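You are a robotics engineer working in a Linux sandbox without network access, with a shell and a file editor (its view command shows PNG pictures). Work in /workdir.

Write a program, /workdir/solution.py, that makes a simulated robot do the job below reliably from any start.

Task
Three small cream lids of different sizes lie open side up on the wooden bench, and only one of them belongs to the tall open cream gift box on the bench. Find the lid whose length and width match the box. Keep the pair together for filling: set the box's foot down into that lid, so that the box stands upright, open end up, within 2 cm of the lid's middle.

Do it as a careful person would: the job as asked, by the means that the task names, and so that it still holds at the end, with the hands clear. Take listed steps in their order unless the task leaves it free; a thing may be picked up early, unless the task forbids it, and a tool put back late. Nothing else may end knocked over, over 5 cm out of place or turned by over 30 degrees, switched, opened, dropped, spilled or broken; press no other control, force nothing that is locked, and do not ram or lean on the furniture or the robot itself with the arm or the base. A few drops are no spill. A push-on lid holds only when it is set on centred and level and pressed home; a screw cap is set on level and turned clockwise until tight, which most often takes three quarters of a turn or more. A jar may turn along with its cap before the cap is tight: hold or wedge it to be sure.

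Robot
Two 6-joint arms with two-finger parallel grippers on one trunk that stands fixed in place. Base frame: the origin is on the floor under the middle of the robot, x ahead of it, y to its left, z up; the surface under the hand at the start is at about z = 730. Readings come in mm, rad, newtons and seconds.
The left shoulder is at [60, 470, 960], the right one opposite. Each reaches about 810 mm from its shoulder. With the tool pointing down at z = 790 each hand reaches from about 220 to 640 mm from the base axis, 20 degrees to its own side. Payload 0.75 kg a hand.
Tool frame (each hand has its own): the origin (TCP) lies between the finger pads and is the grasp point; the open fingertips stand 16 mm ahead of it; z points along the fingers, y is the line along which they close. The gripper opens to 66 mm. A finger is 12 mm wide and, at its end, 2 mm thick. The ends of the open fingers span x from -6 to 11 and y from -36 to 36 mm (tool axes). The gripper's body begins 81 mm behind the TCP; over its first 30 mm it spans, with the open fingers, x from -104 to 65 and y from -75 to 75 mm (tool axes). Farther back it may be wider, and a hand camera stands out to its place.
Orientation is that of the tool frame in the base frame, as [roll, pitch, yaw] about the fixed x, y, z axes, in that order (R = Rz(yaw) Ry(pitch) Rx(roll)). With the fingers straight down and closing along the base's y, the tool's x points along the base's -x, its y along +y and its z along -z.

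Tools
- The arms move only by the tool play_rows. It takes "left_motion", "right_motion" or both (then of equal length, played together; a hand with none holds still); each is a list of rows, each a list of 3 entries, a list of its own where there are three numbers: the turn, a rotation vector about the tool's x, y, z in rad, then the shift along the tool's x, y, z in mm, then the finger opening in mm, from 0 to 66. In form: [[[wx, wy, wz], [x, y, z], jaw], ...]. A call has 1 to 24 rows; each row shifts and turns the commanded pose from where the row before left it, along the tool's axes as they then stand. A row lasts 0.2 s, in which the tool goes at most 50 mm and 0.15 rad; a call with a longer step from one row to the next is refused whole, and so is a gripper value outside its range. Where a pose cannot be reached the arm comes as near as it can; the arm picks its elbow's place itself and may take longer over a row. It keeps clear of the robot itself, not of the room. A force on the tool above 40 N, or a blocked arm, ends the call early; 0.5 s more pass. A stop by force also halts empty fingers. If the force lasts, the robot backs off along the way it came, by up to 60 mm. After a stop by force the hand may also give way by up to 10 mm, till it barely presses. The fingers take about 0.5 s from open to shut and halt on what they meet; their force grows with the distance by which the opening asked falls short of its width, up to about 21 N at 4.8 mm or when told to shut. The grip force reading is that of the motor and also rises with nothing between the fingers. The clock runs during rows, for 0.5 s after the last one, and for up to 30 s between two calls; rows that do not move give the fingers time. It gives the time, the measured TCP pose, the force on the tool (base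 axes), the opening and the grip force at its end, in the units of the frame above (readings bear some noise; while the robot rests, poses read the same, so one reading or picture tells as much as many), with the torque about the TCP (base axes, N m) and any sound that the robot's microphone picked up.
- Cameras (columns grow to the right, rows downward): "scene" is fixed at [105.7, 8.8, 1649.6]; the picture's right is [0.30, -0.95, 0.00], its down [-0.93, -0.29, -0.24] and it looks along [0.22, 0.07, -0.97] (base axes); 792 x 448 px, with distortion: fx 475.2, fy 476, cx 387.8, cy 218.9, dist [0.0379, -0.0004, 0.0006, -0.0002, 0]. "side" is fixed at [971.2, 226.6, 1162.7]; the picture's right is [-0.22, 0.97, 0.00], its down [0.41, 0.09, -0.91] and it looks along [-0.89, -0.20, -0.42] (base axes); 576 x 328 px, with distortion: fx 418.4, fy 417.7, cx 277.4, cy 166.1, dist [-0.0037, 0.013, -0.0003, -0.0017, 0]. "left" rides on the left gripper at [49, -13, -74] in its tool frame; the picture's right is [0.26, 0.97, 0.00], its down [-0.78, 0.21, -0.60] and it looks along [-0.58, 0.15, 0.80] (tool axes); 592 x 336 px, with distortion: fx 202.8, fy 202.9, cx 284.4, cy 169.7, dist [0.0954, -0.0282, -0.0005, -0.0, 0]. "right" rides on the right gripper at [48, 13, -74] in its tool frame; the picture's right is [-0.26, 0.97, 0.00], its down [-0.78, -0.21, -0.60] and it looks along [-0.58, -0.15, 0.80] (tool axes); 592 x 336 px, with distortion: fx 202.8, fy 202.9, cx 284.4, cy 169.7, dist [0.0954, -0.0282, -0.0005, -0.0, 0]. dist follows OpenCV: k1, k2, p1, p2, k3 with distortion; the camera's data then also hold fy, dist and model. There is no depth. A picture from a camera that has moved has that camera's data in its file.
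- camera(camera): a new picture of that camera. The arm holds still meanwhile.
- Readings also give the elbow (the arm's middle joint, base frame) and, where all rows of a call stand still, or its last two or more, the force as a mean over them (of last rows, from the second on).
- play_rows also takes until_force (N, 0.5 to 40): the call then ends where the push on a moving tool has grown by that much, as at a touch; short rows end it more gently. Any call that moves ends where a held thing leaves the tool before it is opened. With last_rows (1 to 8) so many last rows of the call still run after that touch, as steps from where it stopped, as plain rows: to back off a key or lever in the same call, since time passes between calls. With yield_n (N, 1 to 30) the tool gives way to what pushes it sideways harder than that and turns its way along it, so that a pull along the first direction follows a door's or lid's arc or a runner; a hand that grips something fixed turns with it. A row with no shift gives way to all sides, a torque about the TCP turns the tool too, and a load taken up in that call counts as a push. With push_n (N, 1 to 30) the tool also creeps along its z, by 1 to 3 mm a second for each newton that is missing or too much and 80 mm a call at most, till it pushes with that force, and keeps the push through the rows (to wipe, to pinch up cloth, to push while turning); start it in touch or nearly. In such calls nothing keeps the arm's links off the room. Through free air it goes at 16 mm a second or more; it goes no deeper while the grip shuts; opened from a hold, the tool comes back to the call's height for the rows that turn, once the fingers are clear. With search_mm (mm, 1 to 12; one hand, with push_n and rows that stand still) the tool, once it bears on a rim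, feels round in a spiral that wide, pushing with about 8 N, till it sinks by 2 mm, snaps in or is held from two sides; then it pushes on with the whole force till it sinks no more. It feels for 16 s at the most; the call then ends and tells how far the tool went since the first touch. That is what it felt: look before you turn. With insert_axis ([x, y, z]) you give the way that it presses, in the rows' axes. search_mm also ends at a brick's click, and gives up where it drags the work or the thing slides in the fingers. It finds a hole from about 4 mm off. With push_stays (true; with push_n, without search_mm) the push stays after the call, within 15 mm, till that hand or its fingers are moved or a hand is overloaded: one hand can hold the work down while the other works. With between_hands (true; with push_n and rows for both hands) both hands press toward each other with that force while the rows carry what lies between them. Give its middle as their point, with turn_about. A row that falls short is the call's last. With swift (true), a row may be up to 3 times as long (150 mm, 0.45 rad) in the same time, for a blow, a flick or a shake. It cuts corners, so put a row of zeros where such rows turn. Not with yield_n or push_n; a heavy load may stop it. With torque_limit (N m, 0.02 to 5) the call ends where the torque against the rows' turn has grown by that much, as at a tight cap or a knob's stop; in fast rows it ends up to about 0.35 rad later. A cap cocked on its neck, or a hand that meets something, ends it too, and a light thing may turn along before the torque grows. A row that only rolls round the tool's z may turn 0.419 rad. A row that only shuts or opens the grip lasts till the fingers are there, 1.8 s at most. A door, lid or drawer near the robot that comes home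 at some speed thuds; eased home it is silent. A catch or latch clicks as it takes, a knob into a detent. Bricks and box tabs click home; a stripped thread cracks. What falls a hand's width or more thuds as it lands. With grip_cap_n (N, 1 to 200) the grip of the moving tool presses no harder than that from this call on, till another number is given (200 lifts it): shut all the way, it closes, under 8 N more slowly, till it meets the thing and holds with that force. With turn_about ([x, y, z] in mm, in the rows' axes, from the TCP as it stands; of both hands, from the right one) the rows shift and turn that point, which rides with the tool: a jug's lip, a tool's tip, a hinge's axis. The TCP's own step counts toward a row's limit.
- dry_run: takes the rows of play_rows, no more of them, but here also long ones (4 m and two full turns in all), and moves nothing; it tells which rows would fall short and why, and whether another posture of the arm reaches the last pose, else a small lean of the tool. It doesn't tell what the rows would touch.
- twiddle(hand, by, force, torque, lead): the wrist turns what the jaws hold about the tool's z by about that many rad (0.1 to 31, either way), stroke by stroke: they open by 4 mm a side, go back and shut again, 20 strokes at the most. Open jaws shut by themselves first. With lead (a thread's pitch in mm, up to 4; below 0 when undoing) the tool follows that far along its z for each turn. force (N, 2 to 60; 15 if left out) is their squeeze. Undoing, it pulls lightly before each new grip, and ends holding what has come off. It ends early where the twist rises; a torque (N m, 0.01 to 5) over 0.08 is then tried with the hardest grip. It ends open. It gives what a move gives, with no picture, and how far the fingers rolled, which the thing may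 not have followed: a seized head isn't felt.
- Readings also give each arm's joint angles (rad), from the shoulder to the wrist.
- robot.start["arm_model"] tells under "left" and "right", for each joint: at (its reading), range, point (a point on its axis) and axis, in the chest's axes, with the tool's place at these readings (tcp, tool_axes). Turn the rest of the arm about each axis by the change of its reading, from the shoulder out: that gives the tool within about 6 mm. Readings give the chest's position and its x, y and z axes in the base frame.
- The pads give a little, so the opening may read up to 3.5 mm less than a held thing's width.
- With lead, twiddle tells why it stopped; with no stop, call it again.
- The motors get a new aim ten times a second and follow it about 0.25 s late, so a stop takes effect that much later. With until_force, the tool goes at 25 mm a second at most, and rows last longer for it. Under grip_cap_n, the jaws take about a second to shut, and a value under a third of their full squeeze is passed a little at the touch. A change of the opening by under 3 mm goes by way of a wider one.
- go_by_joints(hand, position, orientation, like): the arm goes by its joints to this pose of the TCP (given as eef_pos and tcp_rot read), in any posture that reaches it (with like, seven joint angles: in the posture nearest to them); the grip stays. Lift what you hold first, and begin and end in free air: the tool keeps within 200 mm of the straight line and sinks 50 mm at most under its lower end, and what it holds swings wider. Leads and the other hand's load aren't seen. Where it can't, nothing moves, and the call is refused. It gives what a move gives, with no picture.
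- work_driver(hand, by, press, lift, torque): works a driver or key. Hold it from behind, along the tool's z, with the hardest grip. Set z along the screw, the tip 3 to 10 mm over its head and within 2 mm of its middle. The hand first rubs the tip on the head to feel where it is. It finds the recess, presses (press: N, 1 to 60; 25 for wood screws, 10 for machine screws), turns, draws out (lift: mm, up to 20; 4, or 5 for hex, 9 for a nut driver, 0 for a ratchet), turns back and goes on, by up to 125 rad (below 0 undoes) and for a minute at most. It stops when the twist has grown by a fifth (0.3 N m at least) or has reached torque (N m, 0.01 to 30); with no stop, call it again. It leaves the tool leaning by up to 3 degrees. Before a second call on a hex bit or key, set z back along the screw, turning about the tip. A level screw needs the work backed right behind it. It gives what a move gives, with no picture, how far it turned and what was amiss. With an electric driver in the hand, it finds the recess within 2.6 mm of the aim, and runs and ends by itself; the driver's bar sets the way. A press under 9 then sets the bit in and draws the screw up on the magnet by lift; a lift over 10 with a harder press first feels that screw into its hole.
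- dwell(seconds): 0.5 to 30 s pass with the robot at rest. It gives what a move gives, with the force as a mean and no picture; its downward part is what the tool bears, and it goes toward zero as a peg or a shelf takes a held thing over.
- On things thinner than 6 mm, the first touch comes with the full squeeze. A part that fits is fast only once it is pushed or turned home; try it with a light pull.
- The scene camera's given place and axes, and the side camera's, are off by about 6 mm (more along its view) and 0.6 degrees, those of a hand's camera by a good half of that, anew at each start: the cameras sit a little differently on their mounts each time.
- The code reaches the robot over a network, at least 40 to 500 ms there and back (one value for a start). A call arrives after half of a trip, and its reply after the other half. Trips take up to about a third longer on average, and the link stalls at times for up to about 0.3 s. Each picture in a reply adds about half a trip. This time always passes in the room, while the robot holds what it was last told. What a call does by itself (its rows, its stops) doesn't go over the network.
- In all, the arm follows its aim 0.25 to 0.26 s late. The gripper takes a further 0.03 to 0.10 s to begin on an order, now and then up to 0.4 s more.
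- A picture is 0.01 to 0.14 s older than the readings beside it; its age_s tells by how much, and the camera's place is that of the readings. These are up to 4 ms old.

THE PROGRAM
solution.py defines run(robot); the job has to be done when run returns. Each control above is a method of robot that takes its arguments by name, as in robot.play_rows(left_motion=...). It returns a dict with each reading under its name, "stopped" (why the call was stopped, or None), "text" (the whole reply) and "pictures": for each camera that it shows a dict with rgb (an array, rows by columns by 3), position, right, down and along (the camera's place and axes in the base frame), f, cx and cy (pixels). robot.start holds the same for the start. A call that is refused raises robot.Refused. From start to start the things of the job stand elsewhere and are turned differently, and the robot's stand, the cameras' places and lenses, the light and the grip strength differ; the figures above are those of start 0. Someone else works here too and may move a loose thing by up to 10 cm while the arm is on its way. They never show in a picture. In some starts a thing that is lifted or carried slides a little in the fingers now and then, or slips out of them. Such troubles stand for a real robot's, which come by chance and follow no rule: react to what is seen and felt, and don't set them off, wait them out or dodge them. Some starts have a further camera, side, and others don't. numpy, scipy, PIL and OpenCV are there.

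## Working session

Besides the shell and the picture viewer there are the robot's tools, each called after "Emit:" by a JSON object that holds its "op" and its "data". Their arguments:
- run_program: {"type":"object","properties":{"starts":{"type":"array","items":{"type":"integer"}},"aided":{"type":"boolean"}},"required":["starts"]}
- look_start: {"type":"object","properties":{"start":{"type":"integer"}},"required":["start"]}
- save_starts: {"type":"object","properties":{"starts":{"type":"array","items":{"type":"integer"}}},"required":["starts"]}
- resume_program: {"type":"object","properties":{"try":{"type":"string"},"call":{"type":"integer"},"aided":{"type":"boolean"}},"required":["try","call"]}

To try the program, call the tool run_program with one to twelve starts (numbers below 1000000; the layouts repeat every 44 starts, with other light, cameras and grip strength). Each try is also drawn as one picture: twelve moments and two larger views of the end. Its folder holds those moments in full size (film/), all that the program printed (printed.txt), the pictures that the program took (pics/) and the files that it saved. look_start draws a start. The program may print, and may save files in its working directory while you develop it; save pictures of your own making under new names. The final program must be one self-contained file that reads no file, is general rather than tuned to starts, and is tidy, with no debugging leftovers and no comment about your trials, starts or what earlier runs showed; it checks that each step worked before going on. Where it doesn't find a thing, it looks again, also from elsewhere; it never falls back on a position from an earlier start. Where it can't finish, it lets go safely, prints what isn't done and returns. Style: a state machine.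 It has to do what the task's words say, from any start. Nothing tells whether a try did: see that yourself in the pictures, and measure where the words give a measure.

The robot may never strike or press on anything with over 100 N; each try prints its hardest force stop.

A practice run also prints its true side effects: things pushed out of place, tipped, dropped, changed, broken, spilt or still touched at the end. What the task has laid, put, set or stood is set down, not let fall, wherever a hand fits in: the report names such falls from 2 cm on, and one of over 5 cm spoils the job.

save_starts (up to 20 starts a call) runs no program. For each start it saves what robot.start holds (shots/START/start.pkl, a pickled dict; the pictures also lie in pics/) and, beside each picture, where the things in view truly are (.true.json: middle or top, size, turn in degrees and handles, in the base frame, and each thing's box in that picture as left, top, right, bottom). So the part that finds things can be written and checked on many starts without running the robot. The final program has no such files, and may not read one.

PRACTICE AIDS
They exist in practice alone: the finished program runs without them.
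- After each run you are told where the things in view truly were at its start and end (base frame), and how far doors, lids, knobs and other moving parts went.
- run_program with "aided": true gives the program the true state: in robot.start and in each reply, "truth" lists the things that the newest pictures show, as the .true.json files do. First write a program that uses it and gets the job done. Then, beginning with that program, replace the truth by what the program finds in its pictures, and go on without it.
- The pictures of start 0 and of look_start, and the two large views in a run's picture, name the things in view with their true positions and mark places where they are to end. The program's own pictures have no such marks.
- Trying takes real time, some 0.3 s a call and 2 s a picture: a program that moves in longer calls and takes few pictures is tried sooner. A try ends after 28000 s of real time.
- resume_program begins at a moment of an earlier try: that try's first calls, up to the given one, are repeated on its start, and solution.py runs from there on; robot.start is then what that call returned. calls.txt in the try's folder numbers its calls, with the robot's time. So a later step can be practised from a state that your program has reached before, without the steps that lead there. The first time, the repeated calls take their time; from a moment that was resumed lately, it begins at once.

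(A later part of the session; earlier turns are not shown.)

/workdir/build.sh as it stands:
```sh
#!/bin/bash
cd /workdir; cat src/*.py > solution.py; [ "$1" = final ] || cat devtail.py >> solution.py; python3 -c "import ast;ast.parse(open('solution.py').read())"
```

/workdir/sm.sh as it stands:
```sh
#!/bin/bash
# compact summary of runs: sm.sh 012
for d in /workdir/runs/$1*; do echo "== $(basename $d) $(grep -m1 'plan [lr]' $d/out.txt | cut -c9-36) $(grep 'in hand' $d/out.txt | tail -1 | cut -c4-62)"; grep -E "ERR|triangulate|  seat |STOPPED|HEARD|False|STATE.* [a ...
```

```bash
cd /workdir && cat src/e_plan.py src/f_job.py
```

```text
# ------------------------------------------------------------------ planning

# tool: the tool's pose in the box's frame. way_in: whence the tool comes, in the same frame.
Grasp = namedtuple("Grasp", "tool way_in opening width cost")
CARRY_HEIGHT = 52.0         # of the box's foot above the bench
ROLL, PITCH = 19 * DEG, 11 * DEG     # the box's tilt as its first corner goes in
INSET = 10.0                # how far from the lid's walls that corner goes in
HOVER, ENTRY = -30.0, 7.5   # its depth under the lid's rim while it is measured, and as it goes in
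# From there on: depth, distance from the walls (below 0 it drags the lid into line) and share of the tilt.
SEATING = ((8, -2, 0.95), (9, -6, 0.6), (13, -9, 0.25), (20, -10, 0.05), (25, -10, 0))
# Rolls and pans (degrees) of the watching camera in which its own fingers hide little of the box.
FRAMINGS = [(0, 0), (15, 0), (-15, 0), *product((80, -80, 110, -110), (0, 25, -25))]


def leaning(towards, lean, position):
    """A tool that points down, leaning towards a level direction, with its camera underneath."""
    z = towards * np.sin(lean) - UP * np.cos(lean)
    x = -towards * np.cos(lean) - UP * np.sin(lean)
    return frame(np.column_stack([x, np.cross(z, x), z]), position)


def all_grasps():
    """Across the box's width, leaning along it; or pinching an end wall, leaning across."""
    grasps = []
    for degrees, offset in product((-15, 0, 10, 20, 30, 40, 50, 60), (0, 12, 24)):
        tool = leaning(np.array([1.0, 0, 0]), degrees * DEG, (-offset, 0, BOX[2] - 20))
        grasps.append(Grasp(tool, unit(UP - tool[:3, 2]), OPEN, BOX[1], (degrees / 30) ** 2 + offset / 24))
    for degrees, side in product((10, 15, 20, 25, 30), (1.0, -1.0)):
        position = ((BOARD - BOX[0]) / 2, 6.5 * side, BOX[2] - min(26 - 0.6 * degrees, 14))
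        tool = leaning(np.array([0, side, 0]), degrees * DEG, position)
        grasps.append(Grasp(tool, unit(UP - tool[:3, 2]), 36.0, BOARD, 3 + (degrees / 20) ** 2))
    return grasps


def backed_off(grasp, distance):
    """The tool's pose in the box's frame when the fingertips are this far above the rim."""
    depth = BOX[2] - apply(grasp.tool, (0, 0, 16))[2]
    return shift(*grasp.way_in * (depth + distance) / grasp.way_in[2]) @ grasp.tool


def foot_corner(corner):
    return np.r_[corner * BOX[:2] / 2, 0]


def entry_pose(corner, depth, inset=INSET, tilt=1.0):
    """The box's pose in the lid's frame, with this corner of its foot lowest, `depth` under the rim."""
    place = np.r_[corner * (LID[:2] / 2 - BOARD - inset), LID[2] - depth]
    return frame(ry(tilt * corner[0] * PITCH) @ rx(-tilt * corner[1] * ROLL), place) @ shift(*-foot_corner(corner))


def lifted(pose):
    return shift(0, 0, CARRY_HEIGHT) @ pose


def best_corner(side, tool, lid):
    """The leeway for putting the box in, and the corner to lead with: one from which the shoulder sinks."""
    options = [(-np.inf, None)]
    for corner in map(np.array, product((1, -1), repeat=2)):
        poses = [lid @ entry_pose(corner, *stage) @ tool for stage in ((HOVER,), (ENTRY,), SEATING[-1])]
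        if joints_for(side, poses[2])[1] > joints_for(side, poses[1])[1] + 0.06:
            options.append((leeway(side, poses), corner))
    return max(options, key=lambda option: option[0])


def carry_leeway(side, tool, start, end):
    poses = [pose @ tool for pose in [lifted(start)] + line(lifted(start), lifted(end), 60.0) + [end]]
    rolls = np.array([joints_for(side, pose) for pose in poses])[:, [3, 5]]
    return leeway(side, poses) if abs(np.diff(rolls, axis=0)).max() < 1.2 else -1.0


def tightness(room):
    return np.inf if room < 5 else (max(45 - room, 0) / 15) ** 2


def plan_transfer(box, goal):
    """The cheapest (cost, side, grasp, box pose, goal pose) to take the box to the goal in one go."""
    best = (np.inf, None, None, None, None)
    half_turns = (np.eye(4), frame(rz(np.pi)))
    for side, grasp, first, second in product(SHOULDER, all_grasps(), half_turns, half_turns):
        start, end = box @ first, goal @ second
        room = leeway(side, [start @ grasp.tool, start @ backed_off(grasp, 20),
                             end @ grasp.tool, end @ backed_off(grasp, 10)])
        if grasp.cost + tightness(room) >= best[0]:
            continue
        room = min(room, carry_leeway(side, grasp.tool, start, end), best_corner(side, grasp.tool, end)[0])
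        rolls = [joints_for(side, pose @ grasp.tool)[5] for pose in (start, end)]
        cost = grasp.cost + tightness(room) + 0.2 * np.sum(np.square(rolls))
        if cost < best[0]:
            best = (cost, side, grasp, start, end)
    return best


def camera_pose(target, azimuth, elevation, distance, roll=0.0, pan=0.0):
    """A hand camera's pose with the target in the upper half of the picture, clear of the fingers."""
    outward = np.array([np.cos(azimuth), np.sin(azimuth), 0])
    sight = -outward * np.cos(elevation) - UP * np.sin(elevation)
    right = unit(np.cross(UP, sight))
    axes = np.column_stack([right, np.cross(sight, right), sight]) @ rz(roll) @ ry(pan) @ rx(-20 * DEG)
    return frame(axes, target - distance * sight)


def lookout(side, mount, target):
    """Joint angles from which a hand's camera looks down on a part of the bench."""
    x, y, _ = SHOULDER[side] - target
    return joints_for(side, camera_pose(target, np.arctan2(y, x), 55 * DEG, 400) @ inv(mount))


def swing_is_clear(side, start, goal, obstacles, floor):
    for q in np.linspace(start, goal, 14)[1:]:
        balls = arm_balls(side, q)
        if lowest(balls) < floor or clearance(balls, obstacles) < 20:
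            return False
    return True


def hidden_share(eye, points, balls):
    """The share of the points that the balls hide from the eye."""
    rays, centres = points - eye, balls[:, :3] - eye
    along = np.clip(unit(rays) @ centres.T, 0, norm(rays, axis=1)[:, None])
    return np.mean(np.any(norm(along[..., None] * unit(rays)[:, None] - centres, axis=-1) < balls[:, 3], 1))


def plan_watch(side, start, mount, lid, holder_balls, sights):
    """Joint angles and an opening with which a hand's camera sees the lid and the box over it, or None.

    It prefers a line of sight that differs from the given ones. The box shows between the open
    fingers, or, with the camera on its side, above the shut ones.
    """
    target = apply(lid, (0, 0, 30))
    points = apply(lid, list(product((-45, 45), (-22, 22), (0, 22, 55, 90))))
    obstacles = np.r_[holder_balls, box_balls(lid), box_balls(lifted(lid))]
    options = []
    for place in product(np.arange(36) * 10 * DEG, np.array([25, 35, 45, 55]) * DEG,
                         (170, 195, 220, 250, 280, 320, 370, 420)):
        azimuth, elevation, distance = place
        eye = camera_pose(target, *place)[:3, 3]
        alike = [unit(target - eye) @ sight for sight in sights]
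        if norm(eye - SHOULDER[side]) < 730 and max(alike, default=0) < 0.92:
            skew = abs((azimuth - yaw_of(lid)) % (np.pi / 2) - np.pi / 4) / (np.pi / 4)
            cost = (distance / 50 + 2 * skew ** 3 + abs(elevation / DEG - 35) / 20
                    + 8 * hidden_share(eye, points, holder_balls)
                    + 24 * sum(max(cosine - 0.5, 0) ** 2 for cosine in alike))
            options += [(cost + 0.4 * (roll != 0) + 0.3 * (pan != 0), place, roll, pan) for roll, pan in FRAMINGS]
    for _, place, roll, pan in sorted(options):
        pose = camera_pose(target, *place, roll * DEG, pan * DEG) @ inv(mount)
        q = joints_for(side, pose)
        if (leeway(side, [pose]) > 20 and clearance(arm_balls(side, q), obstacles) > 35
                and all(swing_is_clear(side, other, q, obstacles, BENCH_Z + 70) for other in (start, PARKED))):
            return q, (OPEN if abs(roll) < 45 else AJAR)
    return None
# ------------------------------------------------------------------- the job

# How far poses may be off (three turns, three shifts): a hand from its readings,
# and the box between the pads (in the tool's axes).
HAND_SPREAD = np.r_[[4 * DEG] * 3, [12.0] * 3]
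SLIP_SPREAD = np.array([2.5 * DEG, 12 * DEG, 2.5 * DEG, 10, 2, 10])


def levelled(pose):
    return on_bench(*pose[:2, 3], yaw_of(pose))


def is_down(box):
    return box[2, 3] - BENCH_Z < BOARD + 7 and tilt_of(box) < 5 * DEG


def triangulate(*sightings):
    """The point where lines of sight (point, direction) meet, and by how much they miss it."""
    weighted = [(np.eye(3) - 0.98 * np.outer(sight, sight), point) for point, sight in sightings]
    place = np.linalg.solve(sum(w for w, _ in weighted), sum(w @ point for w, point in weighted))
    return place, sum(norm(w @ (point - place)) for w, point in weighted)


def identify(view):
    """The poses of the box and of the lid that matches it; None for what the picture lacks."""
    rims = [rim for rim in find_rims(view) if rim.score > 0.7]
    boxes = [rim for rim in rims if rim.shade > 0.35 and abs(raised(view, rim, BOX[2])[1] - BOX[:2]).max() < 8]
    box, size = None, BOX[:2]
    if boxes:
        darkest = max(boxes, key=lambda rim: rim.shade)
        rims = [rim for rim in rims if norm(rim.middle - darkest.middle) > 20]
        box, size = raised(view, darkest, BOX[2])
    lids = [raised(view, rim, LID[2]) for rim in rims if rim.shade < 0.6]
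    lids = [(abs(measured - size - LID_EXCESS).max(), pose) for pose, measured in lids]
    misfit, lid = min(lids, key=lambda pair: pair[0], default=(np.inf, None))
    return box, (lid if misfit < 8 else None)


class Job:
    """A state machine: each state does one step, checks it and returns the next state."""

    def __init__(self, robot):
        self.robot = robot
        self.arms = {}
        self.arms.update({side: Arm(robot, side, self.arms) for side in SHOULDER})
        self.holder = self.watcher = None
        self.box = self.lid = None      # where they stand; the box's place is kept while it is carried
        self.grasp = self.corner = None
        self.tool = None                # the tool's pose in the frame of the box, while it holds that
        self.home = None                # where the box stood on the bench, and the holder's error there
        self.engaged = False            # whether the holder's fingers may be round the box
        self.seated = False
        self.trouble = None

    # ---- looking

    def overviews(self):
        """Pictures of the bench: from the fixed cameras, then from each hand in turn."""
        for name in ("scene", "side"):
            if name in self.robot.start["pictures"]:
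                yield View(self.robot.camera(camera=name)["pictures"][name])
        for arm, y in product(self.arms.values(), (100, -100)):
            arm.error = np.eye(4)
            arm.swing(lookout(arm.side, arm.mount, np.array([480, y, BENCH_Z])))
            view = arm.look()
            arm.swing(PARKED)
            yield view

    def sight_box(self, spread, sweep):
        """Finds the standing box in the holder's camera, which tells where that hand truly is."""
        view = self.holder.look(at_fingers=True)
        fit = search_box(view, BOX, self.box, view.eye, spread, sweep=sweep)
        if fit.support > 0.6:
            self.holder.correct(self.box @ inv(fit.pose))
        return fit.support > 0.6

    def held(self):
        return self.holder.pose @ inv(self.tool)

    def grips(self):
        return self.tool is not None and max(self.grasp.width - 4, 0.4) < self.holder.width < self.grasp.width + 5

    def see_held(self):
        """Takes note of how the box sits in the fingers. Tells whether it is there."""
        view = self.holder.look()
        view.pose = inv(self.holder.pose) @ view.pose
        fit = search_held(view, inv(self.tool), SLIP_SPREAD)
        if fit.support > 0.5 and gap(fit.pose, inv(self.tool))[0] > 1.5:
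            self.tool = inv(fit.pose)
        self.holder.take(self.robot.dwell(seconds=0.5))
        return fit.support > 0.5 and self.grips()

    def post_watcher(self, sights):
        holder, watcher = self.holder, self.watcher
        poses = [self.lid @ entry_pose(self.corner, *stage) for stage in ((HOVER,), (ENTRY,)) + SEATING]
        balls = np.concatenate([arm_balls(holder.side, holder.joints_at(pose @ self.tool)) for pose in poses])
        post = plan_watch(watcher.side, watcher.joints, watcher.mount, self.lid, balls, sights)
        if post is not None:
            q, watcher.jaw = post
            watcher.swing(q)
        return post is not None

    def sight_pair(self, spread):
        """The held box as the watcher sees it beside the lid, or None; and the line of sight."""
        view, held = self.watcher.look(), self.held()
        lid = search_box(view, LID, self.lid, view.eye, HAND_SPREAD, (held, BOX))
        if lid.support < 0.6 or lid.pieces < 10:
            return None, unit(held[:3, 3] - view.eye)
        self.watcher.correct(self.lid @ inv(lid.pose))
        view.pose = self.lid @ inv(lid.pose) @ view.pose
        box = search_box(view, BOX, held, self.holder.pose[:3, 3], spread, (self.lid, LID))
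        return box if box.support > 0.55 else None, unit(held[:3, 3] - view.eye)

    # ---- moving

    def lead(self, *stages, step=2.0, free=False):
        """Takes the leading corner of the box's foot through stages of entry_pose."""
        goals = [self.lid @ entry_pose(self.corner, *stage) @ self.tool for stage in stages]
        self.holder.ease(goals, apply(inv(self.tool), foot_corner(self.corner)), step, free)

    def corner_miss(self, depth):
        """How far the leading corner is beside its place at this depth, and how far above it."""
        now, goal = (apply(pose, foot_corner(self.corner))
                     for pose in (inv(self.lid) @ self.held(), entry_pose(self.corner, depth)))
        return norm(now[:2] - goal[:2]), now[2] - goal[2]

    def lead_to(self, depth):
        """Takes the leading corner to this depth through free air. Tells whether it got there."""
        for _ in range(4):
            self.lead((depth,), step=3.0, free=True)
            beside, above = self.corner_miss(depth)
            if beside < 2.5 and above < 2:
                break
        return beside < 6 and above < 5

    def let_go(self):
        """Opens the fingers and draws them off the box."""
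        arm, box = self.holder, self.box if self.tool is None else self.held()
        self.tool, arm.trim = None, np.zeros(6)
        arm.grip(self.grasp.opening)
        arm.glide(shift(*box[:3, :3] @ self.grasp.way_in * 55) @ arm.pose, step=8)
        self.engaged = False

    def park(self):
        if self.engaged:
            self.let_go()
        for arm in (self.watcher, *self.arms.values()):
            if arm is not None and abs(arm.joints - PARKED).max() > 0.1:
                if arm is self.holder:
                    arm.swing(raised_shoulder(arm.joints))
                arm.swing(PARKED)

    # ---- states

    def survey(self):
        """Finds the box and the lid that matches it, with the arms out of the way."""
        self.seated = False
        self.park()
        box = lid = None
        for view in self.overviews():
            box, lid = (new if old is None else old for old, new in zip((box, lid), identify(view)))
            if box is not None and lid is not None:
                self.box, self.lid = box, lid
                return self.plan
            if box is not None and self.home is not None and gap(box, self.lid)[0] < 35:
                self.box = self.lid = facing_like(box, self.lid)    # it stands on the lid and hides that
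                return self.approach
        self.trouble = f"the {'box' if box is None else 'matching lid'} was not found"
        return self.survey

    def plan(self):
        _, side, grasp, box, lid = plan_transfer(self.box, self.lid)
        if side is None:
            self.trouble = "no hand can take the box to the lid"
            return self.survey
        self.grasp, self.box, self.lid, self.home = grasp, box, lid, None
        self.holder, self.watcher = self.arms[side], self.arms["left" if side == "right" else "right"]
        self.holder.error = self.watcher.error = np.eye(4)
        return self.approach

    def approach(self):
        """Brings the open fingers down round the box, sighting it at each stage."""
        arm, grasp = self.holder, self.grasp
        above = arm.joints_at(self.box @ backed_off(grasp, 45))
        arm.jaw = OPEN
        arm.swing(raised_shoulder(above))
        arm.swing(above)
        seen = self.sight_box(HAND_SPREAD, 11 * DEG)
        arm.jaw, self.engaged = grasp.opening, seen
        for pose in (backed_off(grasp, 20), backed_off(grasp, 6), grasp.tool):
            if seen:
                arm.settle(self.box @ pose, step=10)
                seen = self.sight_box(HAND_SPREAD / 2, 5 * DEG)
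        if not seen:
            self.trouble = "the box was not where it had been seen"
            return self.survey
        return self.pick

    def pick(self):
        arm = self.holder
        arm.settle(self.box @ self.grasp.tool, step=8)
        arm.grip(0)
        self.tool, self.home = inv(self.box) @ arm.pose, self.home or (self.box, arm.error)
        if self.grips():
            arm.settle(lifted(arm.pose), tolerance=6, step=10)
            if self.see_held():
                return self.carry
        self.trouble = "the box was not gripped"
        return self.put_back

    def carry(self):
        arm = self.holder
        arm.glide(lifted(levelled(self.held())) @ self.tool, lifted(self.lid) @ self.tool, step=15)
        return self.tilt if self.see_held() else self.lost

    def tilt(self):
        """Hangs the box over the lid with one corner of its foot lowest."""
        room, self.corner = best_corner(self.holder.side, self.tool, self.lid)
        if room < 0:
            self.trouble = "the lid is out of reach with this grip"
            return self.put_back
        self.holder.glide(self.lid @ entry_pose(self.corner, HOVER - 8) @ self.tool, step=10)
        self.lead((HOVER,), step=3.0, free=True)
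        return self.measure

    def measure(self):
        """Finds where the box hangs over the lid, from two directions: one tells the distance poorly."""
        sights, earlier, spread = [], None, HAND_SPREAD
        while len(sights) < (2 if earlier is None else 4) and self.post_watcher(sights):
            if not self.see_held():
                return self.lost
            fit, sight = self.sight_pair(spread)
            sights.append(sight)
            if fit is None:
                continue
            if earlier is not None:
                place, miss = triangulate((self.held()[:3, 3], earlier), (fit.pose[:3, 3], sight))
                if miss < 4:
                    self.holder.correct(frame(fit.pose[:3, :3], place) @ inv(self.held()))
                    return self.enter
            self.holder.correct(fit.pose @ inv(self.held()))
            earlier, spread = sight, np.r_[np.sqrt(np.diag(fit.covariance)[:3]) + 0.4 * DEG, spread[3:]]
        if earlier is not None:
            return self.enter
        self.trouble = "the lid was not where it had been seen"
        return self.put_back

    def enter(self):
        """Lowers the leading corner into the lid."""
        if self.lead_to(-10) and self.see_held() and self.lead_to(ENTRY):
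            return self.seat
        self.trouble = "the box's foot did not get into the lid"
        return self.lift_out

    def seat(self):
        """Slides that corner into the lid's corner, then rights the box and lowers it."""
        self.lead(*SEATING)
        if self.see_held() and is_down(self.held()):
            return self.release
        self.trouble = "the box did not go down into the lid"
        return self.lift_out

    def release(self):
        self.box, self.lid, self.seated = self.held(), levelled(self.held()), True
        self.let_go()
        view = self.holder.look()
        fit = search_box(view, BOX, self.box, apply(self.box, BOX[2] * UP), HAND_SPREAD / 2, sweep=5 * DEG)
        if fit.support > 0.5 and not is_down(fit.pose):
            self.trouble = "the box did not stay upright in the lid"
            return self.survey
        return self.verify

    def verify(self):
        """With the hands clear: the box must be where it was put, and its lid nowhere else."""
        self.park()
        for view in self.overviews():
            box, lid = identify(view)
            if lid is not None and gap(lid, self.lid)[0] > 35:
                break
            if box is not None and gap(box, self.lid)[0] < 35:
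                self.trouble = None
                return None
        self.trouble = "the box was not seen standing in the lid"
        return self.survey

    def lift_out(self):
        """Lifts the box clear of the lid for another go."""
        arm = self.holder
        if not self.grips():
            return self.lost
        arm.trim = np.zeros(6)
        arm.glide(shift(0, 0, BENCH_Z + CARRY_HEIGHT - self.held()[2, 3]) @ arm.pose, step=6)
        return self.tilt if self.see_held() else self.lost

    def lost(self):
        self.trouble = "the box slipped in the fingers"
        return self.put_back

    def put_back(self):
        """Stands the box, if it is in the fingers, where it came from."""
        arm = self.holder
        if self.grips():
            self.watcher.swing(PARKED)
            self.box, arm.error = self.home
            arm.glide(lifted(levelled(self.held())) @ self.tool, lifted(self.box) @ self.tool, step=15)
            self.see_held()
            arm.settle(shift(0, 0, 8) @ self.box @ self.tool, step=8)
            arm.glide(shift(0, 0, -3) @ self.box @ self.tool, step=3)
        return self.survey

    def recover(self):
        """After the robot has stopped a move."""
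        return self.verify if self.seated else self.lift_out if self.grips() else self.survey

    def give_up(self):
        self.put_back()
        self.park()


def run(robot):
    job = Job(robot)
    state, visits = job.survey, Counter()
    while state:
        visits[state] += 1
        if visits[state] > 6:
            state = job.give_up
        try:
            state = state()
        except (Interrupted, robot.Refused) as stop:
            job.trouble, state = str(stop), None if state == job.give_up else job.recover
    print("Done: the box stands in its lid." if job.trouble is None else f"Not done: {job.trouble}.")
```

```bash
cd /workdir && ./build.sh && cp -r src src_015 && ls runs | tail -5
```

```text
014_start14
014_start3
014_start4
014_start8
015_start8
```

Emit:
{"op": "run_program", "data": {"starts": [3,4,12,13,14], "aided": true}}

```text
start 3: the program ran to its end; ended at 147 s after 72 calls; force stops 0; side effects: none; picture: runs/016_start3/film.png
truly, at the start (base frame, mm): wide gift box middle [296.0, 43.0, 786.0], turned -45.0 degrees; wide gift box lid middle [441.0, -17.0, 741.0], turned 144.0 degrees; slim gift box lid middle [285.0, 200.0, 741.0], turned -45.0 degrees; front right blank near short wall middle [418.0, 198.0, 731.0], turned to 0.0 degrees (shut 0.0, open 90.0); front left blank near short wall middle [303.0, 312.0, 731.0], turned to 0.0 degrees (shut 0.0, open 90.0); box blank middle [467.0, 240.0, 731.0], turned -49.0 degrees; front right blank left long wall middle [427.0, 286.0, 731.0], turned to 0.0 degrees (shut 0.0, open 90.0); front left blank right long wall middle [391.0, 320.0, 731.0], turned to 0.0 degrees (shut 0.0, open 90.0); front right blank right long wall middle [506.0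, 195.0, 731.0], turned to 0.0 degrees (shut 0.0, open 90.0); maroon gift box lid middle [398.0, -97.0, 736.0], turned -45.0 degrees; box blank middle [346.0, 361.0, 731.0], turned -42.0 degrees; front right blank far short wall middle [516.0, 283.0, 731.0], turned to 0.0 degrees (shut 0.0, open 90.0); taped tray middle [569.0, 124.0, 739.0], turned -41.0 degrees; front left blank left long wall middle [302.0, 401.0, 731.0], turned to 0.0 degrees (shut 0.0, open 90.0); front left blank far short wall middle [390.0, 409.0, 731.0], turned to 0.0 degrees (shut 0.0, open 90.0); rear right blank near short wall middle [553.0, 331.0, 731.0], turned to 0.0 degrees (shut 0.0, open 90.0)
truly, at the end (base frame, mm): wide gift box middle [468.0, 5.0, 788.0], turned -33.0 degrees; wide gift box lid middle [467.0, 4.0, 741.0], turned 147.0 degrees; bone folder middle [293.0, 555.0, 733.0], turned -37.0 degrees; batch card middle [198.0, 467.0, 731.0], turned -45.0 degrees; front left blank left long wall middle [302.0, 401.0, 731.0], turned to 0.0 degrees (shut 0.0, open 90.0); front left blank far short wall middle [390.0, 409.0, 731.0], turned to 0.0 degrees (shut 0.0, open 90.0); box blank middle [346.0, 361.0, 731.0], turned -42.0 degrees; front left blank near short wall middle [303.0, 312.0, 731.0], turned to 0.0 degrees (shut 0.0, open 90.0); top bench blank near short wall middle [458.0, 469.0, 735.0], turned to -0.0 degrees (shut 0.0, open 90.0); middle bench blank near short wall middle [456.0, 470.0, 733.0], turned to 0.0 degrees (shut 0.0, open 90.0); bottom bench blank near short wall middle [457.0, 469.0, 731.0], turned to 0.0 degrees (shut 0.0, open 90.0); ink pad middle [134.0, 615.0, 738.0], turned -45.0 degrees; banded bundle of 20 blanks middle [410.0, 651.0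, 750.0], turned -43.0 degrees; front left blank right long wall middle [391.0, 320.0, 731.0], turned to 0.0 degrees (shut 0.0, open 90.0); top bench blank left long wall middle [458.0, 557.0, 735.0], turned to -0.0 degrees (shut 0.0, open 90.0); box blank middle [502.0, 516.0, 735.0], turned -43.0 degrees
truly, parts that move: front right blank near short wall turns from 0 (shut) to 90 (open) degrees: 0 at the start, 0 to 0 on the way, 0 at the end; front left blank near short wall turns from 0 (shut) to 90 (open) degrees: 0 at the start, 0 to 0 on the way, 0 at the end; front right blank left long wall turns from 0 (shut) to 90 (open) degrees: 0 at the start, 0 to 0 on the way, 0 at the end; front left blank right long wall turns from 0 (shut) to 90 (open) degrees: 0 at the start, 0 to 0 on the way, 0 at the end; front right blank right long wall turns from 0 (shut) to 90 (open) degrees: 0 at the start, 0 to 0 on the way, 0 at the end; front right blank far short wall turns from 0 (shut) to 90 (open) degrees: 0 at the start, 0 to 0 on the way, 0 at the end; front left blank left long wall turns from 0 (shut) to 90 (open) degrees: 0 at the start, 0 to 0 on the way, 0 at the end; front left blank far short wall turns from 0 (shut) to 90 (open) degrees: 0 at the start, 0 to 0 on the way, 0 at the end
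Done: the box stands in its lid.
survey plan approach pick carry tilt measure enter seat lift_out tilt measure enter seat release verify

start 4: the program ran to its end; ended at 123 s after 55 calls; force stops 0; side effects: none; picture: runs/016_start4/film.png
truly, at the start (base frame, mm): wide gift box middle [531.0, 16.0, 786.0], turned -45.0 degrees; wide gift box lid middle [402.0, -2.0, 741.0], turned -134.0 degrees; slim gift box lid middle [320.0, 164.0, 741.0], turned -45.0 degrees; front left blank near short wall middle [338.0, 277.0, 731.0], turned to 0.0 degrees (shut 0.0, open 90.0); maroon gift box lid middle [433.0, -133.0, 736.0], turned -45.0 degrees; front right blank near short wall middle [453.0, 162.0, 731.0], turned to 0.0 degrees (shut 0.0, open 90.0); front left blank right long wall middle [427.0, 285.0, 731.0], turned to 0.0 degrees (shut 0.0, open 90.0); box blank middle [382.0, 325.0, 731.0], turned -42.0 degrees; front right blank left long wall middle [463.0, 250.0, 731.0], turned to 0.0 degrees (shut 0.0, open 90.0); box blank middle [502.0, 205.0, 731.0], turned -49.0 degrees; front left blank left long wall middle [337.0, 365.0, 731.0], turned to 0.0 degrees (shut 0.0, open 90.0); front right blank right long wall middle [541.0, 160.0, 731.0], turned to 0.0 degrees (shut 0.0, open 90.0); front left blank far short wall middle [425.0, 374.0, 731.0], turned to 0.0 degrees (shut 0.0, open 90.0); front right blank far short wall middle [551.0, 248.0, 731.0], turned to 0.0 degrees (shut 0.0, open 90.0); batch card middle [233.0, 431.0, 731.0], turned -45.0 degrees; taped tray middle [605.0, 88.0, 739.0], turned -41.0 degrees
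truly, at the end (base frame, mm): wide gift box middle [407.0, 15.0, 788.0], turned -134.0 degrees; wide gift box lid middle [407.0, 14.0, 741.0], turned -134.0 degrees; batch card middle [233.0, 431.0, 731.0], turned -45.0 degrees; bone folder middle [329.0, 520.0, 733.0], turned -37.0 degrees; front left blank left long wall middle [337.0, 365.0, 731.0], turned to 0.0 degrees (shut 0.0, open 90.0); ink pad middle [170.0, 580.0, 738.0], turned -45.0 degrees; front left blank far short wall middle [425.0, 374.0, 731.0], turned to 0.0 degrees (shut 0.0, open 90.0); box blank middle [382.0, 325.0, 731.0], turned -42.0 degrees; banded bundle of 20 blanks middle [445.0, 615.0, 750.0], turned -43.0 degrees; front left blank near short wall middle [338.0, 277.0, 731.0], turned to 0.0 degrees (shut 0.0, open 90.0); rubber stamp middle [120.0, 672.0, 769.0], turned -45.0 degrees; top bench blank near short wall middle [493.0, 433.0, 735.0], turned to -0.0 degrees (shut 0.0, open 90.0); middle bench blank near short wall middle [491.0, 435.0, 733.0], turned to 0.0 degrees (shut 0.0, open 90.0); top bench blank left long wall middle [493.0, 522.0, 735.0], turned to -0.0 degrees (shut 0.0, open 90.0); front left blank right long wall middle [427.0, 285.0, 731.0], turned to 0.0 degrees (shut 0.0, open 90.0); box blank middle [537.0, 481.0, 735.0], turned -43.0 degrees
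truly, parts that move: front left blank near short wall turns from 0 (shut) to 90 (open) degrees: 0 at the start, 0 to 0 on the way, 0 at the end; front right blank near short wall turns from 0 (shut) to 90 (open) degrees: 0 at the start, 0 to 0 on the way, 0 at the end; front left blank right long wall turns from 0 (shut) to 90 (open) degrees: 0 at the start, 0 to 0 on the way, 0 at the end; front right blank left long wall turns from 0 (shut) to 90 (open) degrees: 0 at the start, 0 to 0 on the way, 0 at the end; front left blank left long wall turns from 0 (shut) to 90 (open) degrees: 0 at the start, 0 to 0 on the way, 0 at the end; front right blank right long wall turns from 0 (shut) to 90 (open) degrees: 0 at the start, 0 to 0 on the way, 0 at the end; front left blank far short wall turns from 0 (shut) to 90 (open) degrees: 0 at the start, 0 to 0 on the way, 0 at the end; front right blank far short wall turns from 0 (shut) to 90 (open) degrees: 0 at the start, 0 to 0 on the way, 0 at the end
Done: the box stands in its lid.
survey plan approach pick carry tilt measure enter seat release verify

start 12: the program ran to its end; ended at 102 s after 49 calls; force stops 0; side effects: none; picture: runs/016_start12/film.png
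truly, at the start (base frame, mm): wide gift box middle [310.0, 33.0, 786.0], turned -45.0 degrees; wide gift box lid middle [445.0, 32.0, 741.0], turned 16.0 degrees; slim gift box lid middle [320.0, 164.0, 741.0], turned -45.0 degrees; front left blank near short wall middle [338.0, 277.0, 731.0], turned to 0.0 degrees (shut 0.0, open 90.0); front right blank near short wall middle [453.0, 162.0, 731.0], turned to 0.0 degrees (shut 0.0, open 90.0); maroon gift box lid middle [433.0, -133.0, 736.0], turned -45.0 degrees; front left blank right long wall middle [427.0, 285.0, 731.0], turned to 0.0 degrees (shut 0.0, open 90.0); front right blank left long wall middle [463.0, 250.0, 731.0], turned to 0.0 degrees (shut 0.0, open 90.0); box blank middle [382.0, 325.0, 731.0], turned -42.0 degrees; box blank middle [502.0, 205.0, 731.0], turned -49.0 degrees; front left blank left long wall middle [337.0, 365.0, 731.0], turned to 0.0 degrees (shut 0.0, open 90.0); front right blank right long wall middle [541.0, 160.0, 731.0], turned to 0.0 degrees (shut 0.0, open 90.0); front left blank far short wall middle [425.0, 374.0, 731.0], turned to 0.0 degrees (shut 0.0, open 90.0); front right blank far short wall middle [551.0, 248.0, 731.0], turned to 0.0 degrees (shut 0.0, open 90.0); batch card middle [233.0, 431.0, 731.0], turned -45.0 degrees; taped tray middle [605.0, 88.0, 739.0], turned -41.0 degrees
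truly, at the end (base frame, mm): wide gift box middle [429.0, 32.0, 788.0], turned 15.0 degrees; wide gift box lid middle [430.0, 33.0, 741.0], turned 16.0 degrees; batch card middle [233.0, 431.0, 731.0], turned -45.0 degrees; bone folder middle [329.0, 520.0, 733.0], turned -37.0 degrees; front left blank left long wall middle [337.0, 365.0, 731.0], turned to 0.0 degrees (shut 0.0, open 90.0); ink pad middle [170.0, 580.0, 738.0], turned -45.0 degrees; box blank middle [382.0, 325.0, 731.0], turned -42.0 degrees; front left blank far short wall middle [425.0, 374.0, 731.0], turned to 0.0 degrees (shut 0.0, open 90.0); banded bundle of 20 blanks middle [445.0, 615.0, 750.0], turned -43.0 degrees; front left blank near short wall middle [338.0, 277.0, 731.0], turned to 0.0 degrees (shut 0.0, open 90.0); top bench blank near short wall middle [493.0, 433.0, 735.0], turned to -0.0 degrees (shut 0.0, open 90.0); middle bench blank near short wall middle [491.0, 435.0, 733.0], turned to 0.0 degrees (shut 0.0, open 90.0); rubber stamp middle [120.0, 672.0, 769.0], turned -45.0 degrees; top bench blank left long wall middle [493.0, 522.0, 735.0], turned to -0.0 degrees (shut 0.0, open 90.0); bottom bench blank near short wall middle [492.0, 434.0, 731.0], turned to 0.0 degrees (shut 0.0, open 90.0); front left blank right long wall middle [427.0, 285.0, 731.0], turned to 0.0 degrees (shut 0.0, open 90.0)
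truly, parts that move: front left blank near short wall turns from 0 (shut) to 90 (open) degrees: 0 at the start, 0 to 0 on the way, 0 at the end; front right blank near short wall turns from 0 (shut) to 90 (open) degrees: 0 at the start, 0 to 0 on the way, 0 at the end; front left blank right long wall turns from 0 (shut) to 90 (open) degrees: 0 at the start, 0 to 0 on the way, 0 at the end; front right blank left long wall turns from 0 (shut) to 90 (open) degrees: 0 at the start, 0 to 0 on the way, 0 at the end; front left blank left long wall turns from 0 (shut) to 90 (open) degrees: 0 at the start, 0 to 0 on the way, 0 at the end; front right blank right long wall turns from 0 (shut) to 90 (open) degrees: 0 at the start, 0 to 0 on the way, 0 at the end; front left blank far short wall turns from 0 (shut) to 90 (open) degrees: 0 at the start, 0 to 0 on the way, 0 at the end; front right blank far short wall turns from 0 (shut) to 90 (open) degrees: 0 at the start, 0 to 0 on the way, 0 at the end
Done: the box stands in its lid.
survey plan approach pick carry tilt measure enter seat release verify

start 13: the program ran to its end; ended at 118 s after 57 calls; force stops 0; side effects: none; picture: runs/016_start13/film.png
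truly, at the start (base frame, mm): wide gift box middle [381.0, -22.0, 786.0], turned -45.0 degrees; wide gift box lid middle [574.0, -75.0, 741.0], turned -3.0 degrees; maroon gift box lid middle [469.0, -168.0, 736.0], turned -45.0 degrees; slim gift box lid middle [355.0, 129.0, 741.0], turned -45.0 degrees; front left blank near short wall middle [374.0, 242.0, 731.0], turned to 0.0 degrees (shut 0.0, open 90.0); front right blank near short wall middle [488.0, 127.0, 731.0], turned to 0.0 degrees (shut 0.0, open 90.0); front left blank right long wall middle [462.0, 250.0, 731.0], turned to 0.0 degrees (shut 0.0, open 90.0); front right blank left long wall middle [498.0, 215.0, 731.0], turned to 0.0 degrees (shut 0.0, open 90.0); box blank middle [417.0, 290.0, 731.0], turned -42.0 degrees; box blank middle [537.0, 170.0, 731.0], turned -49.0 degrees; front left blank left long wall middle [372.0, 330.0, 731.0], turned to 0.0 degrees (shut 0.0, open 90.0); front right blank right long wall middle [577.0, 125.0, 731.0], turned to 0.0 degrees (shut 0.0, open 90.0); front left blank far short wall middle [461.0, 338.0, 731.0], turned to 0.0 degrees (shut 0.0, open 90.0); front right blank far short wall middle [586.0, 213.0, 731.0], turned to 0.0 degrees (shut 0.0, open 90.0); batch card middle [269.0, 396.0, 731.0], turned -45.0 degrees; taped tray middle [640.0, 53.0, 739.0], turned -41.0 degrees
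truly, at the end (base frame, mm): wide gift box middle [589.0, -89.0, 788.0], turned 176.0 degrees; wide gift box lid middle [589.0, -89.0, 741.0], turned -3.0 degrees; batch card middle [269.0, 396.0, 731.0], turned -45.0 degrees; bone folder middle [364.0, 485.0, 733.0], turned -37.0 degrees; ink pad middle [205.0, 544.0, 738.0], turned -45.0 degrees; front left blank left long wall middle [372.0, 330.0, 731.0], turned to 0.0 degrees (shut 0.0, open 90.0); banded bundle of 20 blanks middle [481.0, 580.0, 750.0], turned -43.0 degrees; front left blank far short wall middle [461.0, 338.0, 731.0], turned to 0.0 degrees (shut 0.0, open 90.0); box blank middle [417.0, 290.0, 731.0], turned -42.0 degrees; front left blank near short wall middle [374.0, 242.0, 731.0], turned to 0.0 degrees (shut 0.0, open 90.0); stay tape reel middle [325.0, 721.0, 739.0], turned -45.0 degrees; top bench blank left long wall middle [529.0, 487.0, 735.0], turned to -0.0 degrees (shut 0.0, open 90.0); top bench blank near short wall middle [528.0, 398.0, 735.0], turned to -0.0 degrees (shut 0.0, open 90.0); middle bench blank near short wall middle [527.0, 400.0, 733.0], turned to 0.0 degrees (shut 0.0, open 90.0); bottom bench blank near short wall middle [527.0, 399.0, 731.0], turned to 0.0 degrees (shut 0.0, open 90.0); front left blank right long wall middle [462.0, 250.0, 731.0], turned to 0.0 degrees (shut 0.0, open 90.0)
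truly, parts that move: front left blank near short wall turns from 0 (shut) to 90 (open) degrees: 0 at the start, 0 to 0 on the way, 0 at the end; front right blank near short wall turns from 0 (shut) to 90 (open) degrees: 0 at the start, 0 to 0 on the way, 0 at the end; front left blank right long wall turns from 0 (shut) to 90 (open) degrees: 0 at the start, 0 to 0 on the way, 0 at the end; front right blank left long wall turns from 0 (shut) to 90 (open) degrees: 0 at the start, 0 to 0 on the way, 0 at the end; front left blank left long wall turns from 0 (shut) to 90 (open) degrees: 0 at the start, 0 to 0 on the way, 0 at the end; front right blank right long wall turns from 0 (shut) to 90 (open) degrees: 0 at the start, 0 to 0 on the way, 0 at the end; front left blank far short wall turns from 0 (shut) to 90 (open) degrees: 0 at the start, 0 to 0 on the way, 0 at the end; front right blank far short wall turns from 0 (shut) to 90 (open) degrees: 0 at the start, 0 to 0 on the way, 0 at the end
Done: the box stands in its lid.
survey plan approach pick carry tilt measure enter seat release verify

start 14: the program ran to its end; ended at 138 s after 58 calls; force stops 0; side effects: none; picture: runs/016_start14/film.png
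truly, at the start (base frame, mm): wide gift box middle [353.0, -1.0, 786.0], turned -45.0 degrees; wide gift box lid middle [609.0, -210.0, 741.0], turned 145.0 degrees; slim gift box lid middle [355.0, 129.0, 741.0], turned -45.0 degrees; front right blank near short wall middle [488.0, 127.0, 731.0], turned to 0.0 degrees (shut 0.0, open 90.0); maroon gift box lid middle [468.0, -168.0, 736.0], turned -45.0 degrees; front left blank near short wall middle [374.0, 242.0, 731.0], turned to 0.0 degrees (shut 0.0, open 90.0); front right blank left long wall middle [498.0, 215.0, 731.0], turned to 0.0 degrees (shut 0.0, open 90.0); box blank middle [537.0, 170.0, 731.0], turned -49.0 degrees; front left blank right long wall middle [462.0, 250.0, 731.0], turned to 0.0 degrees (shut 0.0, open 90.0); front right blank right long wall middle [577.0, 124.0, 731.0], turned to 0.0 degrees (shut 0.0, open 90.0); box blank middle [417.0, 290.0, 731.0], turned -42.0 degrees; front left blank left long wall middle [373.0, 330.0, 731.0], turned to 0.0 degrees (shut 0.0, open 90.0); front right blank far short wall middle [587.0, 212.0, 731.0], turned to 0.0 degrees (shut 0.0, open 90.0); taped tray middle [640.0, 53.0, 739.0], turned -41.0 degrees; front left blank far short wall middle [461.0, 338.0, 731.0], turned to 0.0 degrees (shut 0.0, open 90.0); rear right blank near short wall middle [624.0, 261.0, 731.0], turned to 0.0 degrees (shut 0.0, open 90.0)
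truly, at the end (base frame, mm): wide gift box middle [597.0, -206.0, 788.0], turned 145.0 degrees; wide gift box lid middle [597.0, -206.0, 741.0], turned 145.0 degrees; ink pad middle [205.0, 544.0, 738.0], turned -45.0 degrees; batch card middle [269.0, 396.0, 731.0], turned -45.0 degrees; bone folder middle [364.0, 485.0, 733.0], turned -37.0 degrees; rubber stamp middle [156.0, 636.0, 769.0], turned -45.0 degrees; front left blank left long wall middle [373.0, 330.0, 731.0], turned to 0.0 degrees (shut 0.0, open 90.0); banded bundle of 20 blanks middle [481.0, 580.0, 750.0], turned -43.0 degrees; front left blank far short wall middle [461.0, 338.0, 731.0], turned to 0.0 degrees (shut 0.0, open 90.0); box blank middle [417.0, 290.0, 731.0], turned -42.0 degrees; stay tape reel middle [325.0, 721.0, 739.0], turned -45.0 degrees; top bench blank left long wall middle [529.0, 486.0, 735.0], turned to -0.0 degrees (shut 0.0, open 90.0); front left blank near short wall middle [374.0, 242.0, 731.0], turned to 0.0 degrees (shut 0.0, open 90.0); top bench blank near short wall middle [528.0, 398.0, 735.0], turned to -0.0 degrees (shut 0.0, open 90.0); middle bench blank near short wall middle [527.0, 399.0, 733.0], turned to 0.0 degrees (shut 0.0, open 90.0); bottom bench blank near short wall middle [528.0, 399.0, 731.0], turned to 0.0 degrees (shut 0.0, open 90.0)
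truly, parts that move: front right blank near short wall turns from 0 (shut) to 90 (open) degrees: 0 at the start, 0 to 0 on the way, 0 at the end; front left blank near short wall turns from 0 (shut) to 90 (open) degrees: 0 at the start, 0 to 0 on the way, 0 at the end; front right blank left long wall turns from 0 (shut) to 90 (open) degrees: 0 at the start, 0 to 0 on the way, 0 at the end; front left blank right long wall turns from 0 (shut) to 90 (open) degrees: 0 at the start, 0 to 0 on the way, 0 at the end; front right blank right long wall turns from 0 (shut) to 90 (open) degrees: 0 at the start, 0 to 0 on the way, 0 at the end; front left blank left long wall turns from 0 (shut) to 90 (open) degrees: 0 at the start, 0 to 0 on the way, 0 at the end; front right blank far short wall turns from 0 (shut) to 90 (open) degrees: 0 at the start, 0 to 0 on the way, 0 at the end; front left blank far short wall turns from 0 (shut) to 90 (open) degrees: 0 at the start, 0 to 0 on the way, 0 at the end
Done: the box stands in its lid.
survey plan approach pick carry tilt measure enter seat release verify
```

```bash
cd /workdir && ./sm.sh 016
```

```text
== 016_start12 left width 44.0 lean 20 [ 0. in hand True [ 1.6 -0.9  7.4] [0.1 0.9 0. ] width 42.7
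measure enter inset [6.4 4.9] depth -19.7 rpy [-20. -10.5 -1.1] ERR [-0.3 2.9 -0.6] m0.3/28
seat release inset [-9.2 -8.3] depth 21.8 rpy [-0.3 -0.1 0.1] 
== 016_start13 right width 44.0 lean 40 [ 0 in hand True [-0.   4.3  3.3] [-0.8  1.3  3.4] width 42.8
measure enter inset [19.3 6.2] depth -16.0 rpy [15.9 11.4 3.6] ERR [-1.4 0.1 -0. ] m1.7/44
seat release inset [-15.3 -8.3] depth 15.4 rpy [ 0.3 -0.6 -0.1] 
== 016_start14 right width 44.0 lean 30 [ 0 in hand True [ 2.7  3.4 13.2] [ 0.1  5.5 -0. ] width 42.7
measure enter inset [-4.2 7.6] depth -19.2 rpy [22.8 -9. -0.6] ERR [ 0.6 -2.4 0. ] m1.6/47
seat release inset [-12.8 -8.5] depth 16.9 rpy [0.2 2.1 0. ] 
== 016_start3 left width 44.0 lean 20 [ 0. in hand True [ 4.8 -0.9  0.6] [ 0.4 10.3  0.2] width 42.9
measure enter inset [ 0.1 13.4] depth -18.5 rpy [-19.3 -9.1 0.5] ERR [0.5 0.8 0.4] m0.3/55
seat lift_out inset [ 12.7 -10.8] depth 25.2 rpy [ -0.3 -11.8 -0.3] 
TE lift_out the box did not go down into the lid
measure enter inset [-3.9 20.3] depth -31.2 rpy [-18.5 -11.6 0.1] ERR [ 0.1 2.1 -0.5] m0.5/45
seat release inset [ -7.7 -12.1] depth 24.2 rpy [ 0.1 -0. 0.2] 
== 016_start4 left width 44.0 lean 30 [ 0. in hand True [ 0.7 -0.3 11.5] [0.6 2.1 0.5] width 42.8
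measure enter inset [ 7.6 -2. ] depth -16.7 rpy [ 17.6 -10.8 -0.2] ERR [-0.1 0.9 -0.5] m1.0/55
seat release inset [ -9.7 -10.1] depth 22.0 rpy [-0.4 -1. -0.5] 
```

```bash
cd /workdir && cat runs/016_start3/out.txt | cut -c1-170; cat show.py
```

```text
   cameras ['scene', 'right', 'left', 'side']
STATE survey call 0 
   truth@3 box [296  43 786] -45 t0 f0; box lid [441 -17 741] 144 t0 f0;
STATE plan call 3 
   plan left width 44.0 lean 20 [ 0.  0. 93.] box [295.2  39.4] -45 lid [440.6 -22.4] -35
STATE approach call 3 
   fit#0 box sup 0.99 n 53 d [-7.2  3.3 -4.5] [-2.1  3.1  0.8]
   sight True off grasp [-10.1  -7.9  85.2] err [-2.3 -9.7  4.2] [ 2.1 -3.1 -0.8]
   fit#1 box sup 0.97 n 63 d [3.1 0.1 1.9] [ 0.1 -0.8  0.5]
   sight True off grasp [-10.4  -1.6  53.9] err [-3.3 -9.4  2.4] [ 2.  -2.3 -1.3]
   fit#2 box sup 0.90 n 63 d [ 0.9  0.6 -0.3] [ 0.1 -0.1  0.1]
   sight True off grasp [-6.6  0.5 41.9] err [-4.  -9.8  2.8] [ 1.9 -2.3 -1.4]
   fit#3 box sup 0.87 n 83 d [ 2.5  0.7 -0.2] [ 0.1 -0.4  0.4]
   sight True off grasp [-1.1 -2.   1.2] err [ -5.9 -10.3   3. ] [ 1.8 -1.8 -1.8]
STATE pick call 12 
   truth@16 box [299  46 837] -45 t0 f50; box lid [441 -17 741] 144 t0 f0;
   fit#4 box sup 0.84 n 82 d [-0.1  0.7  0.3] [ 0.3 -0.2  0.2]
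   in hand True [1.8 0.2 0.8] [ 0.1 -0.5 -0.1] width 42.9
STATE carry call 17 
   truth@19 box [440 -14 836] -34 t1 f49; box lid [441 -17 741] 144 t0 f0;
   fit#5 box sup 0.83 n 81 d [-0.2  0.7  0.2] [ 0.2 -0.2  0.1]
   in hand True [1.8 0.2 0.8] [ 0.1 -0.5 -0.1] width 42.9
STATE tilt call 20 
STATE measure call 22 
   truth@25 box [437  -5 839] -35 t21 f42; box lid [441 -17 741] 144 t0 f0;
   fit#6 box sup 0.75 n 74 d [0.1 0.5 0.2] [ 0.3 -0.1  0.1]
   in hand True [1.8 0.2 0.8] [ 0.1 -0.5 -0.1] width 42.9
   fit#7 lid sup 0.90 n 47 d [ 9.1  8.9 11.6] [ 3.5 -0.9  0.1]
   fit#8 box sup 0.82 n 49 d [-7.6  1.7 -6.8] [0.5 1.2 0.7]
   sight [-46.9  83.5 -28.8] eye dist 231
   truth@29 box [436  -5 837] -35 t21 f41; box lid [441 -17 741] 144 t0 f0;
   fit#9 box sup 0.75 n 72 d [0.1 0.5 0.1] [ 0.3 -0.1  0.1]
   in hand True [1.8 0.2 0.8] [ 0.1 -0.5 -0.1] width 42.9
   truth@31 box [436  -5 837] -35 t21 f40; box lid [441 -17 741] 144 t0 f0;
   fit#10 lid sup 0.90 n 33 d [ 3.4 -6.4 -7.2] [-1.6 -0.5 -0.9]
   fit#11 box sup 0.90 n 38 d [ 1.3 -2.6  1.3] [-0.1  0.1 -0.3]
   sight [ 42.7  74.5 -51.3] eye dist 272
   triangulate miss 0.3 angle 55
   measure enter call 31 inset [ 0.1 13.4] depth -18.5 rpy [-19.3  -9.1   0.5] ERR [0.5 0.8 0.4]
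STATE enter call 31 
   lead_to True call 32 inset [ 8.  10.2] depth -7.8 rpy [-19.  -10.6  -0. ] 
   truth@33 box [442  -7 828] -36 t22 f30; box lid [441 -17 741] 144 t0 f0;
   fit#12 box sup 0.74 n 73 d [-0.2  0.6  0.1] [ 0.2 -0.3  0.1]
   in hand True [1.8 0.2 0.8] [ 0.1 -0.5 -0.1] width 42.9
   lead_to True call 35 inset [11.  10.3] depth 6.0 rpy [-19.3 -11.1   0. ] 
STATE seat call 35 
   truth@39 box [453  -6 797] -35 t13 f2; box lid [460 -12 741] 145 t0 f0;
   fit#13 box sup 0.78 n 83 d [-14.    0.6   4.2] [  0.4 -10.8   0.2]
   in hand True [ 4.8 -0.9  0.6] [ 0.4 10.3  0.2] width 42.9
   seat lift_out call 40 inset [ 12.7 -10.8] depth 25.2 rpy [ -0.3 -11.8  -0.3] 
STATE lift_out call 40 the box did not go down into the lid
   truth@42 box [454  -6 840] -34 t13 f45; box lid [462 -11 741] 146 t0 f0;
   fit#14 box sup 0.71 n 75 d [-0.5 -0.   0. ] [ 0.1 -0.3 -0.1]
   in hand True [ 4.8 -0.9  0.6] [ 0.4 10.3  0.2] width 42.9
STATE tilt call 43 
STATE measure call 45 
   truth@48 box [446  -3 849] -35 t21 f51; box lid [462 -11 741] 146 t0 f0;
   fit#15 box sup 0.76 n 79 d [-0.3 -0.7 -0.1] [ 0.4 -0.2  0. ]
   in hand True [ 4.8 -0.9  0.6] [ 0.4 10.3  0.2] width 42.9
   truth@50 box [447  -3 849] -35 t21 f51; box lid [462 -11 741] 146 t0 f0;
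   fit#16 lid sup 0.88 n 42 d [23.6  5.6 -0.3] [-0.5  0.1  1.2]
   fit#17 box sup 0.85 n 57 d [-17.   -1.8   0.2] [ 0.6 -0.5 -0.1]
   sight [ 32.8  90.6 -26.7] eye dist 247
   truth@52 box [447  -3 851] -35 t21 f53; box lid [462 -11 741] 146 t0 f0;
   fit#18 box sup 0.81 n 86 d [-0.1 -1.  -0.1] [ 0.6 -0.1 -0. ]
   in hand True [ 4.8 -0.9  0.6] [ 0.4 10.3  0.2] width 42.9
   truth@54 box [447  -3 852] -35 t21 f54; box lid [462 -11 741] 146 t0 f0;
   fit#19 lid sup 0.88 n 42 d [-5.2  7.1  8.7] [2.3 0.1 0.7]
   fit#20 box sup 0.76 n 30 d [-0.9  2.4 -1.3] [-0.3 -0.1  0.3]
   sight [-42.8  86.  -27.8] eye dist 257
   triangulate miss 0.5 angle 45
   measure enter call 54 inset [-3.9 20.3] depth -31.2 rpy [-18.5 -11.6   0.1] ERR [ 0.1  2.1 -0.5]
STATE enter call 54 
   lead_to True call 55 inset [9.1 9.9] depth -8.5 rpy [-18.9 -10.9  -0.2] 
   truth@56 box [464  -2 828] -35 t21 f31; box lid [462 -11 741] 146 t0 f0;
   fit#21 box sup 0.74 n 79 d [-0.6  0.3  0. ] [-0.1 -0.4  0. ]
   in hand True [ 4.8 -0.9  0.6] [ 0.4 10.3  0.2] width 42.9
   lead_to True call 58 inset [10.5  9.8] depth 6.3 rpy [-19.2 -10.8   0.1] 
STATE seat call 58 
   truth@62 box [466   4 790] -33 t2 f2; box lid [467   4 741] 147 t0 f0;
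   fit#22 box sup 0.79 n 83 d [-0.6  0.1 -0.3] [-0.2 -0.4 -0. ]
   in hand True [ 4.8 -0.9  0.6] [ 0.4 10.3  0.2] width 42.9
   seat release call 63 inset [ -7.7 -12.1] depth 24.2 rpy [ 0.1 -0.   0.2] 
STATE release call 63 
   truth@66 box [468   5 788] -33 t0 f2; box lid [467   4 741] 147 t0 f0;
   fit#23 box sup 0.87 n 64 d [-3.7 -2.1 -0.5] [-1.   2.  -0.6]
STATE verify call 66 
import sys,cv2,glob,dbg
run=glob.glob(f'/workdir/runs/{sys.argv[1]}*')[0]
ims=[cv2.imread(f'{run}/fit{int(i):02d}.jpg') for i in sys.argv[2:]]
cols=min(len(ims),4); cv2.imwrite('/workdir/v/a.png',dbg.mosaic(ims,cols,*((380,380) if cols==4 else (500,500))))
```

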